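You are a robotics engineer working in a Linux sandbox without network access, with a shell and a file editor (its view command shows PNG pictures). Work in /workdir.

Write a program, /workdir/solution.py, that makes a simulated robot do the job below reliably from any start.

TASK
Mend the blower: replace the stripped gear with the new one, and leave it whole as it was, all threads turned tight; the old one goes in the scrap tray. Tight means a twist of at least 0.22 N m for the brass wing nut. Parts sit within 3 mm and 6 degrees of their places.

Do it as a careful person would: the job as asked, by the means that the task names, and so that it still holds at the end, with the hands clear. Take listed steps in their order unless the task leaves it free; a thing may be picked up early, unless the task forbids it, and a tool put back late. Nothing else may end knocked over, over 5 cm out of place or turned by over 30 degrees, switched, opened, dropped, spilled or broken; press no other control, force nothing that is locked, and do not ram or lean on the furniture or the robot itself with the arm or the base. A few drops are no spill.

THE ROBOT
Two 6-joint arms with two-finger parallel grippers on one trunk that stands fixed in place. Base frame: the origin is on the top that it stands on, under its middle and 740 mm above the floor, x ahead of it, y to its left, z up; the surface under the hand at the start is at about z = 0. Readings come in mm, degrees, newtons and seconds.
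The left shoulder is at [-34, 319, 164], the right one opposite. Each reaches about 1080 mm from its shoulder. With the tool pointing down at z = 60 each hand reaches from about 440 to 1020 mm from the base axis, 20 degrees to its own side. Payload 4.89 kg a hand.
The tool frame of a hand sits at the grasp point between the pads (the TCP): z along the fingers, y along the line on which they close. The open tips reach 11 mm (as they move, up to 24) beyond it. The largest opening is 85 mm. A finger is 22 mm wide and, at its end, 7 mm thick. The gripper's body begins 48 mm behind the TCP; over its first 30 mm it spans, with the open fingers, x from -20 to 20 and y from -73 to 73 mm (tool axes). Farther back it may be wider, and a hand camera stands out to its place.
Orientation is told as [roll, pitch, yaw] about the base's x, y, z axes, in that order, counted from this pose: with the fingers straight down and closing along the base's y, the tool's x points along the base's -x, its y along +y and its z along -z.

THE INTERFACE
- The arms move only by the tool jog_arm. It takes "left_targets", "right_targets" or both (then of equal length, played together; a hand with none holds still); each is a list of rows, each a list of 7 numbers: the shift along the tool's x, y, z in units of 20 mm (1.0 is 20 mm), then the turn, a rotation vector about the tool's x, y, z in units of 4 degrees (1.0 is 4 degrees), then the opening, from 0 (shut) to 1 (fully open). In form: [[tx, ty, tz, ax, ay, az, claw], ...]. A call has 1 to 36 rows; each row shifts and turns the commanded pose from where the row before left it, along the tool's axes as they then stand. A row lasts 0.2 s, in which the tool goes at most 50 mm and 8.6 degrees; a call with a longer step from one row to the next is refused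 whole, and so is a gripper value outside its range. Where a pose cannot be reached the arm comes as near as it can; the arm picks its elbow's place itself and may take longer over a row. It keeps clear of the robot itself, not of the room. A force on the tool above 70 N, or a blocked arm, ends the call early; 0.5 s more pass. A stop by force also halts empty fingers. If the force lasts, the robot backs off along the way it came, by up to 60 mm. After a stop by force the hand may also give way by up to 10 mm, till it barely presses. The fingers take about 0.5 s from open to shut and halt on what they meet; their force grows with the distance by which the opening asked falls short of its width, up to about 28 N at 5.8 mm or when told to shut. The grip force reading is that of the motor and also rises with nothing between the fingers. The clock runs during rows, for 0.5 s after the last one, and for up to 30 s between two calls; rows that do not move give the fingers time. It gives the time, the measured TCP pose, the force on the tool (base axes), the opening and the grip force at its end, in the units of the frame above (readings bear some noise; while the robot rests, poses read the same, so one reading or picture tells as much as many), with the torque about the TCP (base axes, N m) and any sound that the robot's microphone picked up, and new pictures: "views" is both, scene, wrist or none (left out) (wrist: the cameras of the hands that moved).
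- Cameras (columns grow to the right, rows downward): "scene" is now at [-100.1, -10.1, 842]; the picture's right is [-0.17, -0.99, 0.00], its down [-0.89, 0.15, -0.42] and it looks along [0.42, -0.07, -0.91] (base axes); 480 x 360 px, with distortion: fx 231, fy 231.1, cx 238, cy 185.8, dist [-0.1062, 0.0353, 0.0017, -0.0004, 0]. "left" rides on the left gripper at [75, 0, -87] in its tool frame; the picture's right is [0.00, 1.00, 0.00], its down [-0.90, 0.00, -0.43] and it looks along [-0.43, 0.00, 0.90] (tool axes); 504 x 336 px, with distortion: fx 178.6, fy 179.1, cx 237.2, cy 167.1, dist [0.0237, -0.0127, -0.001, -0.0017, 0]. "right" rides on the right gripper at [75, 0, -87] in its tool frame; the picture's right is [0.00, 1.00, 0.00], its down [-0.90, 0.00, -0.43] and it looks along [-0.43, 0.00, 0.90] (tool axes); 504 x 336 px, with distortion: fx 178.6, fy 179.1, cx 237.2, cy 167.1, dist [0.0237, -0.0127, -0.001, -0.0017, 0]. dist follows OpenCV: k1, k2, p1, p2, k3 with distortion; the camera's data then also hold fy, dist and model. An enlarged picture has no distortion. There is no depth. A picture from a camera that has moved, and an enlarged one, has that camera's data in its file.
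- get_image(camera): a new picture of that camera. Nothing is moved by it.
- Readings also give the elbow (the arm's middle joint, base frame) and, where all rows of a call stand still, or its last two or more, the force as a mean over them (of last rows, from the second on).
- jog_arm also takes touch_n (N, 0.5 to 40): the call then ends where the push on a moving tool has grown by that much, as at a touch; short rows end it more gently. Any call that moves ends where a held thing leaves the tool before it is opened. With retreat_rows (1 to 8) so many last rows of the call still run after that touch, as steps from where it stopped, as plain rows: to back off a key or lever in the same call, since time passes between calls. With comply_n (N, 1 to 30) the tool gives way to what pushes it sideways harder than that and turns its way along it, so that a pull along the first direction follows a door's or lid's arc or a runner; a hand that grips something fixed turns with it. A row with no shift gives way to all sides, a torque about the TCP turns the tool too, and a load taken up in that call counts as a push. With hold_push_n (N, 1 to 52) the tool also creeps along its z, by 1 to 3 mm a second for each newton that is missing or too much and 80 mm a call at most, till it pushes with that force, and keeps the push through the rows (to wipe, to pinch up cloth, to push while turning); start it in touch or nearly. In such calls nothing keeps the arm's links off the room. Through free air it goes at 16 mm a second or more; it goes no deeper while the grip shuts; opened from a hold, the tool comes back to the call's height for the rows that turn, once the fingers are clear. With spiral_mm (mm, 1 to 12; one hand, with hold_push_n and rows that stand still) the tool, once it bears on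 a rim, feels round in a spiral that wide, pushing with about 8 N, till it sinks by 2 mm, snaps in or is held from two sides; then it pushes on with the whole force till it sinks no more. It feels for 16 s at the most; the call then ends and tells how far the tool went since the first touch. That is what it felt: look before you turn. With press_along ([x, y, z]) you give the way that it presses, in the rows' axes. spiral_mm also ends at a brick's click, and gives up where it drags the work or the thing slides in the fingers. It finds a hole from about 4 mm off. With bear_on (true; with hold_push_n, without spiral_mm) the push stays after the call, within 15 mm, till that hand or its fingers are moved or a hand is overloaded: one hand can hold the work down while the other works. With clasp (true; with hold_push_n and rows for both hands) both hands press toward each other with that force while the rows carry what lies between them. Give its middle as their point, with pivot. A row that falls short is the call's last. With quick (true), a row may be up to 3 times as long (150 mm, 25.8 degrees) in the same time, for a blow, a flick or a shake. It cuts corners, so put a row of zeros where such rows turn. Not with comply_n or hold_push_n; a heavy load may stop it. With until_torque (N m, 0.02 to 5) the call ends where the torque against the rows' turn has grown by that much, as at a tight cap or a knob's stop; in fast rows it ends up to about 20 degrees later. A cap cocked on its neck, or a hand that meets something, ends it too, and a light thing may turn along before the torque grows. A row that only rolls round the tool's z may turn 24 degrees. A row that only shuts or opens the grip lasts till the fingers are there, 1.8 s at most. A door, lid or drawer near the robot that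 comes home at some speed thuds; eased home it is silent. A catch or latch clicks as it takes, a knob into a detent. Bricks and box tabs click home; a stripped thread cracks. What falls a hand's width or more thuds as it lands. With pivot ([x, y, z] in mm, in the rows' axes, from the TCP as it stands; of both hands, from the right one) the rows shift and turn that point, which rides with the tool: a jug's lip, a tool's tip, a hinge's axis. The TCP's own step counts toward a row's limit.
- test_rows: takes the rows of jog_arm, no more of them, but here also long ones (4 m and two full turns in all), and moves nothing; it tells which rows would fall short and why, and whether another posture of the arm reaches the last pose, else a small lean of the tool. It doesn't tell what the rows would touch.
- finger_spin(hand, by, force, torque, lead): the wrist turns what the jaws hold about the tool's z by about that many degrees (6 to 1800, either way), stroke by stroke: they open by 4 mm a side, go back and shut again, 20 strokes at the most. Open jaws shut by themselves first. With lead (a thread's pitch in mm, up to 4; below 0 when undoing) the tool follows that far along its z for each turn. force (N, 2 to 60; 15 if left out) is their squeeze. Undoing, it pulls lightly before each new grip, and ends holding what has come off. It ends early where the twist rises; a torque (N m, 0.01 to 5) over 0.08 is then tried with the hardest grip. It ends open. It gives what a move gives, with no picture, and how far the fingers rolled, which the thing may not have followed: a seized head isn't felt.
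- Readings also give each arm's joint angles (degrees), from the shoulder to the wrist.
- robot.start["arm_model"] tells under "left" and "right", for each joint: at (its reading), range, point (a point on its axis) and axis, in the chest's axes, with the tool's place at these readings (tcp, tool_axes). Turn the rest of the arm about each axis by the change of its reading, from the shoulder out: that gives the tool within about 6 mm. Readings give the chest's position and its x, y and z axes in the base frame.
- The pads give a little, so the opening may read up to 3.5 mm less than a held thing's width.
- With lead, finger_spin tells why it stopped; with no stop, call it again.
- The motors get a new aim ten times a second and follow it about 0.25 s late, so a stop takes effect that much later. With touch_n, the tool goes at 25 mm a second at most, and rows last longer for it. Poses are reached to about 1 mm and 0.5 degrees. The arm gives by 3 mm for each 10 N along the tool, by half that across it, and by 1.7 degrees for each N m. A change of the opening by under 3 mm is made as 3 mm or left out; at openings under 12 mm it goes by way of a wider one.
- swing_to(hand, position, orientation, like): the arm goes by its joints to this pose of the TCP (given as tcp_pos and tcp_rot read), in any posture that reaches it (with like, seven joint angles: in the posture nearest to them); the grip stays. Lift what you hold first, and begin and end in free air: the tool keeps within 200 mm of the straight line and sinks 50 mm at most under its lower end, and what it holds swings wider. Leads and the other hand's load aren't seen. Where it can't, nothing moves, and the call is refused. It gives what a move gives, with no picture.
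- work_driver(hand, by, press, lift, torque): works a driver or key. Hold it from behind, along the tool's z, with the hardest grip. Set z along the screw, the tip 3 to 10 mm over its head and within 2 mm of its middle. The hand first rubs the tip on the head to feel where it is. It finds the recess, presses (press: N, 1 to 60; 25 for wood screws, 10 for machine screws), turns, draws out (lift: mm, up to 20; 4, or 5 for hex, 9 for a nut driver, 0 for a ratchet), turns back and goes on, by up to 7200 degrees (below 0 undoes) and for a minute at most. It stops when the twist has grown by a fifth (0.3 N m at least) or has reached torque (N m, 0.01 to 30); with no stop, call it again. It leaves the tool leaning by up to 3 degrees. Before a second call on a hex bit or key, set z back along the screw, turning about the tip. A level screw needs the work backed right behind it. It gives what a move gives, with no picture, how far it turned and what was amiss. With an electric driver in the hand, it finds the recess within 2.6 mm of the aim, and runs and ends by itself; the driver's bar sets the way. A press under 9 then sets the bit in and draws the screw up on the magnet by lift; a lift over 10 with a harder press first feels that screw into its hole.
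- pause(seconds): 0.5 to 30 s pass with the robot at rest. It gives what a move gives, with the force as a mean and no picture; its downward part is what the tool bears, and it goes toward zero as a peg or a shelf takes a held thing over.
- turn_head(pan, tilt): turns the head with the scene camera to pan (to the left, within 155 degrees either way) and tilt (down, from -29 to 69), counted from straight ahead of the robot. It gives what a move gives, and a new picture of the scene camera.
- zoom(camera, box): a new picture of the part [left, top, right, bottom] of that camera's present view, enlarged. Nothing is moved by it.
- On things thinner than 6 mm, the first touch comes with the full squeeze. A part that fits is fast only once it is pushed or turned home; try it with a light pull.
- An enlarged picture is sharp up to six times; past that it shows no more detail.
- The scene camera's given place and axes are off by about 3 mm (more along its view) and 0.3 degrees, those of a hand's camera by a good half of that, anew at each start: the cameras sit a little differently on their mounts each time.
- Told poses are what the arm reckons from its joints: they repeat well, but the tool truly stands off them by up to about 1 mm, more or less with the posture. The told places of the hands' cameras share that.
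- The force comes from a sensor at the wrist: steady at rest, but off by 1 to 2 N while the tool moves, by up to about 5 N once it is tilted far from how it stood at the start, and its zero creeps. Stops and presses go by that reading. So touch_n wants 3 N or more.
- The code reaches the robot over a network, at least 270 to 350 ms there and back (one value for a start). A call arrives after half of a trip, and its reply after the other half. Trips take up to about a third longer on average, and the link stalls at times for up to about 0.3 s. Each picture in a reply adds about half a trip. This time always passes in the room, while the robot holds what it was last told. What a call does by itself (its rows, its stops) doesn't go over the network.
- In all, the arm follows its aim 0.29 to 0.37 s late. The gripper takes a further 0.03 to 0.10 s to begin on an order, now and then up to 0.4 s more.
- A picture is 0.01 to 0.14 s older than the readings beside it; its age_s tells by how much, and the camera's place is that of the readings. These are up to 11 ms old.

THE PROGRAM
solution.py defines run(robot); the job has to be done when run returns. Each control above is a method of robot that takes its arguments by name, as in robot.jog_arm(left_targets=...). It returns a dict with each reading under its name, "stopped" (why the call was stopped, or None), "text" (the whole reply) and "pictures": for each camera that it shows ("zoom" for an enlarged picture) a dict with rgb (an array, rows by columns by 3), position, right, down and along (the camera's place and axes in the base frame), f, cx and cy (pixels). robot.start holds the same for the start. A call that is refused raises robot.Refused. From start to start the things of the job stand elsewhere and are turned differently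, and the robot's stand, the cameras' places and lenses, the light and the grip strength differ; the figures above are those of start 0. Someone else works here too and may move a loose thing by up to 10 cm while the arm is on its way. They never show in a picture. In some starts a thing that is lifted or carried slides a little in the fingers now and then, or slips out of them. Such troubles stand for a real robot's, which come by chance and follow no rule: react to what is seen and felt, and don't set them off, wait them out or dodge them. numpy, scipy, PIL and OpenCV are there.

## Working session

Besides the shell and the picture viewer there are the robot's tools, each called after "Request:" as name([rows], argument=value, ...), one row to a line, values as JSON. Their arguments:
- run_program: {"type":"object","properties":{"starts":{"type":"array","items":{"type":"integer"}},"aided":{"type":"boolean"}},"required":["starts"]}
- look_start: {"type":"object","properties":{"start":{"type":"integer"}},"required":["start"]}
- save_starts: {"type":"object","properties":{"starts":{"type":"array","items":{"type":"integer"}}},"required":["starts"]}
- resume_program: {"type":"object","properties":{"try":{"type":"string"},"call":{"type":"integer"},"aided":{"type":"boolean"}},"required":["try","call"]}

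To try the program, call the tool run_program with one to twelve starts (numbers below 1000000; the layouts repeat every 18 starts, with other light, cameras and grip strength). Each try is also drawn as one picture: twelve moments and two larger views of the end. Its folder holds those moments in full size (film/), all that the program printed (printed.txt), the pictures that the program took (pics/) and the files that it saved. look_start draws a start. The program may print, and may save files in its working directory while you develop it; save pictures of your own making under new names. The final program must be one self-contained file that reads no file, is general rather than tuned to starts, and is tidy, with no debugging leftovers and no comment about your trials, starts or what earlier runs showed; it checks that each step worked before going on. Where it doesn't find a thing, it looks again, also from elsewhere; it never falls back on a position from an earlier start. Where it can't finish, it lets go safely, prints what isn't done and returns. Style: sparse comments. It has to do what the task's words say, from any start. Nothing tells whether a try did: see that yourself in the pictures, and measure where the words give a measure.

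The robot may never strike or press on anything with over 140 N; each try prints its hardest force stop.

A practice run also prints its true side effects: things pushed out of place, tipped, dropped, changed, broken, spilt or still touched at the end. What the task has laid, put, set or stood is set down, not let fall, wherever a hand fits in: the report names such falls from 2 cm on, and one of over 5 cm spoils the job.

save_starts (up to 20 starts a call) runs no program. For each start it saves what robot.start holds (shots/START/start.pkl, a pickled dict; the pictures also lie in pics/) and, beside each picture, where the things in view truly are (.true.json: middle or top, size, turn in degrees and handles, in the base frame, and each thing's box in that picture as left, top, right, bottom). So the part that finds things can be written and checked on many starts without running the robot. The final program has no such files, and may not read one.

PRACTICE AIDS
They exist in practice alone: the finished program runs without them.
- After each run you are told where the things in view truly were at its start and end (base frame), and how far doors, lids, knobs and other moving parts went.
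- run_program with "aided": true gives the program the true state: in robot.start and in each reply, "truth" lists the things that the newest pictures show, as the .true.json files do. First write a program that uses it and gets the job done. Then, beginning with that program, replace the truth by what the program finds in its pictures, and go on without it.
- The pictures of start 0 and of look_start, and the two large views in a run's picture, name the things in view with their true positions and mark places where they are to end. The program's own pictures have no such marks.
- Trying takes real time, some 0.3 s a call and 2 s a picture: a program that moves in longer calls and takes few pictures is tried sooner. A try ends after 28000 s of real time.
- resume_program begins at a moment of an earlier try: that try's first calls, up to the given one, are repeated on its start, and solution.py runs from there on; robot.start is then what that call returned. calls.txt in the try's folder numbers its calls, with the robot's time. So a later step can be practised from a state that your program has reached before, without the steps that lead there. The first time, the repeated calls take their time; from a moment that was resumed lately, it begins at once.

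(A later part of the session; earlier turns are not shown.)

```bash
cd /workdir && ls -la . src dev && wc -l src/*.py && cat src/a_*.py src/b_*.py
```

```text
.:
total 112
drwxr-xr-x  8 agent agent  4096 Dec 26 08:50 .
drwxr-xr-x 22 root  root   4096 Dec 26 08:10 ..
drwxr-xr-x  3 agent agent  4096 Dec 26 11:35 dev
drwxr-xr-x  2 agent agent  4096 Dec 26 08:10 pics
drwxr-xr-x 64 agent agent  4096 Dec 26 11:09 runs
drwxr-xr-x 75 agent agent  4096 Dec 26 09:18 shots
-rw-r--r--  1 agent agent 80934 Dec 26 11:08 solution.py
drwxr-xr-x  2 agent agent  4096 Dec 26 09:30 src
drwxr-xr-x  3 agent agent  4096 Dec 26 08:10 start0

dev:
total 204
drwxr-xr-x 3 agent agent  4096 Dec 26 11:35 .
drwxr-xr-x 8 agent agent  4096 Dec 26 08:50 ..
-rw-r--r-- 1 agent agent  3902 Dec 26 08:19 base.py
-rw-r--r-- 1 agent agent   591 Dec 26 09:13 build.py
-rw-r--r-- 1 agent agent   374 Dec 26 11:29 drops.py
-rw-r--r-- 1 agent agent   232 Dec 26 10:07 ed.py
-rw-r--r-- 1 agent agent  2576 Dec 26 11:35 fallen_crank.pkl
-rw-r--r-- 1 agent agent  1332 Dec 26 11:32 fallen_gear.pkl
-rw-r--r-- 1 agent agent  2368 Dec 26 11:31 fallen_nut.pkl
-rw-r--r-- 1 agent agent  1019 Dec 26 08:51 fit_gear.py
-rw-r--r-- 1 agent agent  2843 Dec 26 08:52 fit_open.py
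-rw-r--r-- 1 agent agent  2566 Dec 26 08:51 fit_top.py
drwxr-xr-x 2 agent agent  4096 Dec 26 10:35 h
-rw-r--r-- 1 agent agent  2224 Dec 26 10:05 harness.py
-rw-r--r-- 1 agent agent  1814 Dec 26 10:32 harvest.py
-rw-r--r-- 1 agent agent 23587 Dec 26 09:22 lay.pkl
-rw-r--r-- 1 agent agent  2092 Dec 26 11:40 lib.py
-rw-r--r-- 1 agent agent   932 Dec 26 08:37 maps.py
-rw-r--r-- 1 agent agent   433 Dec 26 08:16 mont.py
-rw-r--r-- 1 agent agent  4742 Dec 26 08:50 shapefit.py
-rw-r--r-- 1 agent agent   924 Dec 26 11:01 state.py
-rw-r--r-- 1 agent agent   723 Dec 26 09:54 t_busy.py
-rw-r--r-- 1 agent agent  1118 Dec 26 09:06 t_col.py
-rw-r--r-- 1 agent agent  1255 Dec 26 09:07 t_col2.py
-rw-r--r-- 1 agent agent  2209 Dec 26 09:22 t_find.py
-rw-r--r-- 1 agent agent   568 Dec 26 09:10 t_fing.py
-rw-r--r-- 1 agent agent  2187 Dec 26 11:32 t_free.py
-rw-r--r-- 1 agent agent  1632 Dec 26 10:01 t_gold.py
-rw-r--r-- 1 agent agent   998 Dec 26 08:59 t_kin.py
-rw-r--r-- 1 agent agent   660 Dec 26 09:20 t_leaf.py
-rw-r--r-- 1 agent agent  1444 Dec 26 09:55 t_leaf2.py
-rw-r--r-- 1 agent agent  2073 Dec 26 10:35 t_open.py
-rw-r--r-- 1 agent agent  1445 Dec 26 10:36 t_open2.py
-rw-r--r-- 1 agent agent  1115 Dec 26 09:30 t_plan.py
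-rw-r--r-- 1 agent agent  1023 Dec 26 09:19 t_survey.py
-rw-r--r-- 1 agent agent   792 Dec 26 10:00 t_tab.py
-rw-r--r-- 1 agent agent  1455 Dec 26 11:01 t_why.py
-rw-r--r-- 1 agent agent   888 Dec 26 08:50 teeth.py
-rw-r--r-- 1 agent agent  1342 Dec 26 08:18 tools.py
-rw-r--r-- 1 agent agent   538 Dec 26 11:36 v.py
-rw-r--r-- 1 agent agent  2686 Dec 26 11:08 x_drop.py
-rw-r--r-- 1 agent agent   880 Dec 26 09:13 x_survey.py
-rw-r--r-- 1 agent agent   139 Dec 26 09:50 x_survey2.py
-rw-r--r-- 1 agent agent  1387 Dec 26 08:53 xopen.pkl
-rw-r--r-- 1 agent agent  1739 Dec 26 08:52 xtop.pkl

src:
total 112
drwxr-xr-x 2 agent agent  4096 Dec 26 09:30 .
drwxr-xr-x 8 agent agent  4096 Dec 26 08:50 ..
-rw-r--r-- 1 agent agent  2344 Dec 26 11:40 a_geometry.py
-rw-r--r-- 1 agent agent  5280 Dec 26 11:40 b_shapes.py
-rw-r--r-- 1 agent agent  9574 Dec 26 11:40 c_parts.py
-rw-r--r-- 1 agent agent  3819 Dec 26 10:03 d_kinematics.py
-rw-r--r-- 1 agent agent 10937 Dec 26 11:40 e_vision.py
-rw-r--r-- 1 agent agent  4186 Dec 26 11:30 e_wtable.py
-rw-r--r-- 1 agent agent  6287 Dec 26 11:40 f_arm.py
-rw-r--r-- 1 agent agent  7886 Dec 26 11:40 g_space.py
-rw-r--r-- 1 agent agent 17074 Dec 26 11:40 h_bench.py
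-rw-r--r-- 1 agent agent 17969 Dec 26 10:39 i_job.py
   78 src/a_geometry.py
  117 src/b_shapes.py
  195 src/c_parts.py
   78 src/d_kinematics.py
  212 src/e_vision.py
   78 src/e_wtable.py
  151 src/f_arm.py
  150 src/g_space.py
  319 src/h_bench.py
  410 src/i_job.py
 1788 total
"""Replace the stripped gear of the forge blower and put the blower together again."""
import itertools

import cv2
import numpy as np
from scipy.optimize import minimize
from scipy.spatial.distance import cdist
from scipy.spatial.transform import Rotation

# ---------------------------------------------------------------- frames (mm, degrees)

UP = np.array([0.0, 0.0, 1.0])
FLIP = np.diag([-1.0, 1.0, -1.0, 1.0])


def frame(x=0.0, y=0.0, z=0.0, yaw=0.0, pitch=0.0, roll=0.0):
    angles = np.radians([yaw, pitch, roll])
    (cy, cp, cr), (sy, sp, sr) = np.cos(angles), np.sin(angles)
    return np.array([[cy * cp, cy * sp * sr - sy * cr, cy * sp * cr + sy * sr, x],
                     [sy * cp, sy * sp * sr + cy * cr, sy * sp * cr - cy * sr, y],
                     [-sp, cp * sr, cp * cr, z],
                     [0, 0, 0, 1]])


def inv(T):
    out = np.eye(4)
    out[:3, :3] = T[:3, :3].T
    out[:3, 3] = -T[:3, :3].T @ T[:3, 3]
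    return out


def apply(T, points):
    return np.asarray(points, float) @ T[:3, :3].T + T[:3, 3]


def nudged(T, step):
    """T shifted (mm) and turned (rotation vector, degrees) in its own axes."""
    D = np.eye(4)
    D[:3, :3] = Rotation.from_rotvec(step[3:], degrees=True).as_matrix()
    D[:3, 3] = step[:3]
    return T @ D


def step_between(A, B):
    D = inv(A) @ B
    return np.r_[D[:3, 3], Rotation.from_matrix(D[:3, :3]).as_rotvec(degrees=True)]


def raised(T, dz):
    return frame(z=dz) @ T


def yaw_of(T):
    return float(np.degrees(np.arctan2(T[1, 0], T[0, 0])))


def tilt_of(T):
    return float(np.degrees(np.arccos(np.clip(T[2, 2], -1, 1))))


def wrap(angle, period=360.0):
    return (angle + period / 2) % period - period / 2


def norm(v):
    return float(np.linalg.norm(v))


def unit(v):
    return v / np.maximum(np.linalg.norm(v, axis=-1, keepdims=True), 1e-9)


def attitudes(step, period, most_tilt):
    """Rotations about step degrees apart, for a shape that repeats round its z with that period."""
    return [frame(yaw=toward, pitch=tilt) @ frame(yaw=yaw - toward)
            for tilt in np.linspace(0, most_tilt, round(most_tilt / step) + 1)
            for toward in np.linspace(0, 360, max(1, round(360 * np.sin(np.radians(tilt)) / step)), endpoint=False)
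            for yaw in np.linspace(0, period, max(2, round(period / step)), endpoint=False)]


# ---------------------------------------------------------------- shapes

def ring(r, z, x=0.0, y=0.0, n=24):
    a = np.arange(n) * 2 * np.pi / n
    return np.c_[x + r * np.cos(a), y + r * np.sin(a), np.full(n, float(z))]


def outline(x0, x1, y0, y1, z, r=0.0):
    """A rectangle with rounded corners."""
    points = []
    for k, (x, y) in enumerate([(x1 - r, y1 - r), (x0 + r, y1 - r), (x0 + r, y0 + r), (x1 - r, y0 + r)]):
        for a in np.radians(90 * k + (np.linspace(0, 90, 5) if r else np.zeros(1))):
            points.append([x + r * np.cos(a), y + r * np.sin(a), z])
    return np.array(points)


class Shape:
    """Convex solids and drawn lines, with the edges that a camera can see of them."""

    def __init__(self):
        self.edges = np.zeros((0, 13))
        self.solids = []
        self.corners = np.zeros((0, 3))

    def _edges(self, a, b, n1, n2, crease):
        rows = np.c_[a, b, np.broadcast_to(n1, a.shape), np.broadcast_to(n2, a.shape), np.broadcast_to(crease, len(a))]
        self.edges = np.vstack([self.edges, rows])

    def solid(self, low, high, foot=True, top=True, sides=True):
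        low, high = np.array(low, float), np.array(high, float)
        middle = (low.mean(0) + high.mean(0)) / 2
        low2, high2 = np.roll(low, -1, 0), np.roll(high, -1, 0)
        walls = unit(np.cross(low2 - low + high2 - high, high - low))
        walls *= np.sign(np.sum(walls * (low - middle), 1))[:, None]
        planes = [np.c_[walls, np.sum(walls * low, 1)]]
        for rim, rim2, drawn in ((low, low2, foot), (high, high2, top)):
            cap = unit(np.cross(rim, rim2).sum(0))
            cap *= np.sign(cap @ (rim[0] - middle))
            planes.append([[*cap, cap @ rim[0]]])
            if drawn is not None:
                self._edges(rim, rim2, walls, cap, drawn)
        if sides:
            before = np.roll(walls, 1, 0)
            self._edges(low, high, walls, before, np.sum(walls * before, 1) < 0.8)
        self.solids.append(np.vstack(planes))
        self.corners = np.vstack([self.corners, low, high])
        return self

    def box(self, x0, x1, y0, y1, z0, z1, r=0.0, **drawn):
        return self.solid(outline(x0, x1, y0, y1, z0, r), outline(x0, x1, y0, y1, z1, r), **drawn)

    def round(self, r0, z0, r1, z1, x=0.0, y=0.0, **drawn):
        return self.solid(ring(r0, z0, x, y), ring(r1, z1, x, y), **drawn)

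    def line(self, points, normal=UP, closed=True):
        points = np.array(points, float)
        ends = np.roll(points, -1, 0)
        n = len(points) - (not closed)
        self._edges(points[:n], ends[:n], np.array(normal, float), np.array(normal, float), True)
        self.corners = np.vstack([self.corners, points])
        return self

    def add(self, other, T=np.eye(4), drawn=True):
        R = T[:3, :3]
        if drawn:
            e = other.edges
            self._edges(apply(T, e[:, :3]), apply(T, e[:, 3:6]), e[:, 6:9] @ R.T, e[:, 9:12] @ R.T, e[:, 12])
        for planes in other.solids:
            normals = planes[:, :3] @ R.T
            self.solids.append(np.c_[normals, planes[:, 3] + normals @ T[:3, 3]])
        self.corners = np.vstack([self.corners, apply(T, other.corners)])
        return self

    def hides(self, points, eye, grown=-0.25):
        hidden = np.zeros(len(points), bool)
        rays = eye - points
        for planes in self.solids:
            depth = planes[:, 3] + grown - points @ planes[:, :3].T
            slope = rays @ planes[:, :3].T
            t = depth / np.where(np.abs(slope) < 1e-9, 1e-9, slope)
            enter = np.where(slope <= -1e-9, t, 0).max(1)
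            leave = np.where(slope > -1e-9, t, 1).min(1)
            hidden |= np.maximum(enter, 0) < np.minimum(leave, 1)
        return hidden

    def heights(self, spots):
        """How high the solids reach over those spots."""
        top = np.zeros(len(spots))
        for planes in self.solids:
            under = planes[:, 2] < -1e-6
            levels = (planes[:, 3] - spots @ planes[:, :2].T) / np.where(under, planes[:, 2], np.maximum(planes[:, 2], 1e-6))
            roof = levels[:, ~under].min(1)
            top = np.where(roof > levels[:, under].max(1), np.maximum(top, roof), top)
        return top

    def dots(self, apart):
        """Points along all edges."""
        return np.vstack([np.linspace(e[:3], e[3:6], int(norm(e[3:6] - e[:3]) / apart) + 1, endpoint=False) for e in self.edges])

    def seen_from(self, eye, count):
        """About so many points on the edges that are in sight, and their directions."""
        e = self.edges
        to_eye = unit(eye - (e[:, :3] + e[:, 3:6]) / 2)
        f1, f2 = np.sum(e[:, 6:9] * to_eye, 1), np.sum(e[:, 9:12] * to_eye, 1)
        keep = (f1 * f2 < 0) | ((e[:, 12] > 0) & (np.maximum(f1, f2) > 0.05))
        a, d = e[keep, :3], e[keep, 3:6] - e[keep, :3]
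        if not keep.any():
            return a, d
        length = np.linalg.norm(np.cross(d, to_eye[keep]), axis=1)
        run = np.r_[0, np.cumsum(length)]
        at = (np.arange(count) + 0.5) / count * run[-1]
        k = np.clip(np.searchsorted(run, at) - 1, 0, len(a) - 1)
        points = a[k] + d[k] * ((at - run[k]) / length[k])[:, None]
        shown = ~self.hides(points, eye)
        return points[shown], unit(d[k])[shown]
```

```bash
cd /workdir && cat src/c_*.py src/d_*.py
```

```text
# ---------------------------------------------------------------- the things of the job
# The blower's frame stands on the table under the stud, with x toward the crank's shaft.

SHAFT, PINION, NUT_DOWN, GEARING = 57.5, -37.5, 102.0, 28 / 18


def toothed(count, disc, tip, z0, z1, half):
    shape = Shape().round(disc, z0, disc, z1, foot=False, sides=False)
    side = np.array([[disc - 0.3, half], [tip - 2.2, 0.85 * half], [tip, 0.45]])
    plan = np.vstack([side * [1, -1], side[::-1]])
    tooth = Shape().solid(np.c_[plan, np.full(6, z0)], np.c_[plan, np.full(6, z1 - 1.2)], foot=False)
    for k in range(count):
        shape.add(tooth, frame(yaw=360 / count * k))
    return shape


def gear_shape():
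    shape = toothed(18, 19.65, 24.73, 1, 12, 1.7).round(12.03, 12, 12.03, 25).line(ring(5.1, 25))
    return shape.line(ring(5.1, 1), -UP).line(ring(19.65, 1), -UP)


def cover_shape():
    shape = Shape().box(-66, 106, -48, 48, 0, 4, 9, foot=False).box(-16.9, 72.6, -12.9, 12.9, 4, 20, 6.7)
    return shape.line(ring(4.6, 20)).line(ring(7.5, 20, SHAFT))


def nut_shape():
    x, z = np.array([[7, 2.5], [17.2, 6.2], [19.95, 12.7], [19.95, 21.2], [13.9, 21.2], [7, 13.6]]).T
    wing = Shape().solid(np.c_[x, np.full(6, -2.3), z], np.c_[x, np.full(6, 2.3), z])
    hub = Shape().round(9.7, 0, 7.57, 12.4).line(ring(4.2, 12.4)).line(ring(4.2, 0), -UP)
    return hub.add(wing).add(wing, frame(yaw=180))


def crank_shape():
    shape = Shape().box(-9.9, 9.9, -9.9, 9.9, 0, 17.65, 3.9).line(outline(-5.1, 5.1, -5.1, 5.1, 17.65))
    shape.box(9, 91.3, -6.8, 6.8, 8.85, 13.1)
    return shape.round(9.7, 13.1, 11.3, 53, 83.4, top=False).round(11.3, 53, 8.1, 62, 83.4, foot=None)


def walls(x0, x1, y0, y1, z0, z1, thick):
    shape = Shape().box(x0, x0 + thick, y0 + 4, y1 - 4, z0, z1).box(x1 - thick, x1, y0 + 4, y1 - 4, z0, z1)
    return shape.box(x0 + 4, x1 - 4, y0, y0 + thick, z0, z1).box(x0 + 4, x1 - 4, y1 - thick, y1, z0, z1)


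def tray_shape():
    shape = Shape().add(walls(-63.5, 63.5, -48.5, 48.5, 0, 22.5, 3).box(-62, 62, -47, 47, 0, 3), drawn=False)
    return shape.line(outline(-65, 65, -50, 50, 23.2, 8)).line(outline(-64, 64, -49, 49, 1, 8))


def leaflet_shape():
    face = np.array([[0, -210, 1], [0, 210, 1], [134, 210, 265], [134, -210, 265]])
    stand = Shape().solid(outline(1, 195, -209, 209, 0), outline(135, 140, -209, 209, 264))
    return Shape().line(face, normal=(-0.89, 0, 0.45)).add(stand, drawn=False)


def housing_shape(covered):
    shape = Shape().box(SHAFT - 4.46, SHAFT + 4.46, -4.46, 4.46, 124.6, 139.5, foot=None, top=False)
    shape.line(outline(SHAFT - 3.15, SHAFT + 3.15, -3.15, 3.15, 140.7)).round(6.9, 75, 6.9, 124.6, SHAFT, foot=None)
    shape.round(4, 53, 4, 114.5, foot=None, top=False).line(ring(3.15, 116))
    if not covered:
        shape.add(walls(-65, 105, -47, 47, 52, 80, 3), drawn=False)
        shape.line(outline(-66.3, 106, -47.6, 47.6, 81.5, 9)).line(outline(-61.5, 101.5, -43.1, 43.1, 81.5, 5))
        shape.round(12.2, 66, 12.2, 75.2, SHAFT).line(ring(32.15, 66, SHAFT, n=36))
        shape.round(9.05, 66, 9.05, 79, PINION).line(ring(4.4, 79, PINION)).line(ring(12.15, 66, PINION))
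    return shape


def fan_shape():
    mouth = ring(23, 0)[:, [2, 0, 1]] + [-143, 64.4, 23.3]
    shape = Shape().round(71, 0, 71, 45, -33.6, -3.3, foot=False, top=False, sides=False)
    return shape.solid(mouth, mouth + [103, 0, 0], top=None)


def fingertip(gap):
    """How far the tips reach beyond the TCP."""
    return 11 + 57.15 * (np.sqrt(1 - ((gap / 2 - 5.2) / 57.15) ** 2) - 0.757)


def gripper_shape(gap):
    """What the gripper hides from its camera, in the tool's frame."""
    tip = fingertip(gap)
    finger = Shape().box(-11, 11, gap / 2, gap / 2 + 7, tip - 38, tip)
    finger.solid(outline(-8, 8, gap / 2 + 5, gap / 2 + 14, tip - 15), outline(-14, 14, gap / 2 + 2, gap / 2 + 24, tip - 44))
    finger.solid(outline(-14, 14, gap / 2 + 2, gap / 2 + 30, tip - 42), outline(-20, 20, 5, 73, -70))
    return Shape().box(-38, 38, -42, 42, -140, -62).add(finger).add(finger, frame(yaw=180))


class Thing:
    """Something that stands on the table; boxes (x0, x1, y0, y1, z0, z1) enclose it."""

    def __init__(self, name, shape, boxes, colour=None, period=360):
        self.name, self.shape, self.colour, self.period = name, shape, colour, period
        self.boxes = np.array(boxes, float)
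        self.corners = np.array([c for box in self.boxes for c in itertools.product(box[:2], box[2:4], box[4:])])
        self.middle = (self.corners.min(0) + self.corners.max(0)) / 2
        self.radius = np.linalg.norm((self.corners - self.middle)[:, :2], axis=1).max()
        self.rest = np.eye(4)
        self.pose = None

    def distances(self, balls):
        local = apply(inv(self.pose), balls[:, :3])[:, None]
        outside = np.maximum(self.boxes[:, 0::2] - local, local - self.boxes[:, 1::2])
        return np.linalg.norm(np.maximum(outside, 0), axis=2).min(1) - balls[:, 3]

    def alike(self, pose):
        return [pose @ frame(yaw=yaw) for yaw in range(0, 360, self.period)]


class Part(Thing):
    """A part of the blower.

    seat, draw: where it is set on, and how far it slides on. grip, width, opening, turns: how it is held when upright.
    sites: where it may be pinched when astray; the first is the middle of its colour, give or take spread.
    clarity: the evidence that a good picture of it gives.
    """

    def __init__(self, *thing, seat, draw, grip, width, opening, turns, balls, sites, tumbles, clarity, spread=14,
                 rest=np.eye(4)):
        super().__init__(*thing)
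        self.seat, self.draw, self.clarity, self.rest = seat, draw, clarity, rest
        self.grip, self.width, self.opening, self.turns, self.balls = grip, width, opening, turns, balls
        self.sites, self.tumbles, self.spread = np.array(sites, float), tumbles, spread
        self.astray = False

    def grasp(self, turn, lean=0.0):
        """The tool's pose in the part's frame."""
        tips = raised(frame(*self.grip, yaw=turn, pitch=lean), 11 * abs(np.sin(np.radians(lean))))
        return tips @ FLIP @ frame(z=-fingertip(self.width))


class Blower(Thing):
    """The housing, with the parts that are on it now and their poses in its frame."""

    def __init__(self, parts):
        super().__init__('blower', None, [[-105, 38, -75, 90, 0, 46], [-143, -40, 41, 88, 0, 47], [-4, 4, -4, 4, 0, 116],
                                          [-66, 106, -48, 48, 0, 83], [50, 65, -7, 7, 0, 141]], 'green')
        self.parts, self.rough = parts, None
        self.update()

    def update(self):
        covered = any(part.name == 'cover' for part in self.parts)
        self.shape, self.rough = housing_shape(covered), fan_shape().add(housing_shape(covered))
        for part, local in self.parts.items():
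            if not (covered and 'gear' in part.name):
                # The crank may stand turned, so it doesn't serve to measure the housing.
                self.shape.add(part.shape, local, drawn=part.name != 'crank')
                self.rough.add(part.shape, local)
            if self.pose is not None:
                part.pose = self.pose @ local
        inside = Shape().box(-64, 104, -46, 46, 46, 82 if covered else 53, 8)
        self.rough.add(inside.round(37, 53, 37, 65.5, SHAFT).round(17, 53, 17, 65.5, PINION), drawn=False)


def chain(a, b, radius, n):
    """Balls (x, y, z, r) in a row, standing for something long."""
    return np.c_[np.linspace(a, b, n), np.full(n, float(radius))]


def make_leaflet():
    return Thing('leaflet', leaflet_shape(), [[z / 2, 195, -210, 210, 0, z + 22] for z in range(0, 265, 22)])


def make_tray():
    sides = [[-65, -61, -50, 50, 0, 24], [61, 65, -50, 50, 0, 24], [-65, 65, -50, -46, 0, 24], [-65, 65, 46, 50, 0, 24]]
    return Thing('scrap tray', tray_shape(), [[-65, 65, -50, 50, 0, 3], *sides], 'red', 180)


def make_gear(name, colour, clarity):
    return Part(name, gear_shape(), [[-23, 23, -23, 23, 0, 25]], colour, 20, seat=frame(z=54), draw=62,
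                grip=(0, 0, 14), width=24, opening=42, turns=range(0, 360, 20),
                balls=np.c_[ring(14, 12, n=6), np.full(6, 12)],
                sites=[(0, 0, 7), (0, 0, 18)], tumbles=attitudes(13, 20, 180), clarity=clarity)


def make_cover():
    return Part('cover', cover_shape(), [[-66, 106, -48, 48, 0, 4], [-17, 73, -13, 13, 4, 20]], 'green', 360,
                seat=frame(z=82), draw=59, grip=(24, 0, 6.5), width=26, opening=47, turns=(0, 180),
                balls=np.vstack([chain([-52, y, 8], [92, y, 8], 18, 6) for y in (-32, 32)]),
                sites=[(22, 0, 12), (5, 0, 12), (42, 0, 12)], tumbles=attitudes(9, 360, 45), clarity=0.65, spread=50)


def make_nut():
    return Part('wing nut', nut_shape(), [[-21, 21, -9, 9, 0, 21]], 'gold', 180, seat=frame(z=110), draw=6,
                grip=(0, 0, 4.5), width=41.6, opening=52, turns=(90, 270), balls=chain([-12, 0, 11], [12, 0, 11], 11, 2),
                sites=[(0, 0, 8), (0, 0, 16)], tumbles=attitudes(22, 180, 180), clarity=0.65)


def make_crank():
    return Part('crank', crank_shape(), [[-10, 92, -10, 10, 0, 18], [72, 95, -12, 12, 0, 62]], 'brown', 360,
                seat=frame(SHAFT, 0, 124.7), draw=16, grip=(0, 0, 2.5), width=19.9, opening=44, turns=(0, 180),
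                balls=np.vstack([chain([0, 0, 11], [84, 0, 11], 12, 6), chain([84, 0, 30], [84, 0, 52], 13, 2)]),
                sites=[(83.4, 0, 38), (45, 0, 11), (0, 0, 9)], tumbles=attitudes(15, 360, 180), clarity=0.65,
                rest=frame(z=0.8, pitch=5.3))


# ---------------------------------------------------------------- the arms' geometry

UPPER, FORE, WRIST, ASIDE, TOOL = 425.0, 392.0, 100.0, 134.0, 242.1
JOINTS = np.array([[-165, 165], [-90, 107], [20, 155], [-60, 265], [-172, 172]])
MAST = np.vstack([chain([0, 0, 0], [0, 0, 170], 48, 4), chain([-25, 0, 200], [-190, 0, 850], 35, 12),
                  chain([-110, -30, 850], [-110, 30, 850], 60, 2)])
HAND = np.vstack([chain([0, -42, -64], [0, 42, -64], 30, 3), chain([0, 0, -100], [0, 0, -262], 45, 5),
                  [[78, 0, -98, 30]]])
NO_LOAD = np.zeros((0, 4))


def finger_balls(gap):
    return np.array([[x, side * (gap / 2 + y), z, r] for side in (-1, 1)
                     for x, y, z, r in ((-6, 3.5, 17, 6), (6, 3.5, 17, 6), (0, 4, 0, 12), (0, 10, -25, 16))])


class Linkage:
    """One arm in its elbow-up posture. The left arm is the mirror image of the right."""

    def __init__(self, base):
        self.base = np.array(base, float)
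        self.side = -np.sign(base[1])
        self.mirror = np.diag([1.0, self.side, 1.0, 1.0])
        self.foot = chain([*base[:2], 20], self.base, 72, 4)

    def local(self, T):
        return self.mirror @ frame(*-self.base) @ T @ self.mirror

    def polar(self, T):
        """Swing of the arm, the wrist's distance and height, the tool's lean (2) and its roll."""
        L = self.local(T)
        centre = L[:3, 3] - TOOL * L[:3, 2]
        radius = max(np.hypot(*centre[:2]), ASIDE + 1e-3)
        swing = wrap(np.degrees(np.arctan2(centre[1], centre[0]) - np.arcsin(ASIDE / radius)))
        R = (frame(yaw=-swing) @ L @ FLIP)[:3, :3]
        sideways, forward, turn = Rotation.from_matrix(R).as_euler('XYZ', degrees=True)[[0, 1, 2]]
        return np.array([swing, np.sqrt(radius ** 2 - ASIDE ** 2), centre[2], sideways, forward, -turn])

    def pose(self, polar):
        swing, out, height, sideways, forward, roll = polar
        lean = frame(roll=sideways) @ frame(pitch=forward) @ frame(yaw=-roll)
        L = frame(yaw=swing) @ frame(out, ASIDE, height) @ lean @ FLIP @ frame(z=TOOL)
        return frame(*self.base) @ self.mirror @ L @ self.mirror

    def links(self, polar):
        """Balls round the links from the shoulder to the wrist, or None out of reach."""
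        swing, out, height, sideways, forward, roll = polar
        down = -(frame(roll=sideways) @ frame(pitch=forward))[:3, 2]
        ahead = unit(np.cross(down, [0, 1, 0]))
        centre = np.array([out, ASIDE, height])
        wrist = centre - WRIST * ahead
        span = np.hypot(wrist[0], wrist[2])
        bend = (span ** 2 - UPPER ** 2 - FORE ** 2) / (2 * UPPER * FORE)
        if abs(bend) >= 1:
            return None
        bend = np.arccos(bend)
        rise = np.arctan2(wrist[0], wrist[2]) - np.arctan2(FORE * np.sin(bend), UPPER + FORE * np.cos(bend))
        angles = np.r_[swing, np.degrees([rise, bend, rise + bend + np.arctan2(ahead[2], ahead[0])]), roll]
        if np.any(angles < JOINTS[:, 0]) or np.any(angles > JOINTS[:, 1]):
            return None
        elbow, y = UPPER * np.array([np.sin(rise), 0, np.cos(rise)]), np.array([0, 1.0, 0])
        wrist = wrist * [1, 0, 1]
        balls = np.vstack([chain(60 * y, 152 * y, 62, 3), chain(138 * y, elbow + 138 * y, 54, 8)[1:],
                           chain(elbow + 150 * y, elbow, 60, 3), chain(elbow, wrist, 42, 9)[1:],
                           chain(wrist + 45 * y, wrist + ASIDE * y, 44, 2),
                           chain(wrist + ASIDE * y - 18 * ahead, centre, 44, 3)])
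        balls[:, :3] = apply(frame(*self.base) @ self.mirror @ frame(yaw=swing), balls[:, :3])
        return balls


def carried(T, balls):
    return np.c_[apply(T, balls[:, :3]), balls[:, 3]]


def room_between(a, b):
    return float((cdist(a[:, :3], b[:, :3]) - a[:, None, 3] - b[None, :, 3]).min())
```

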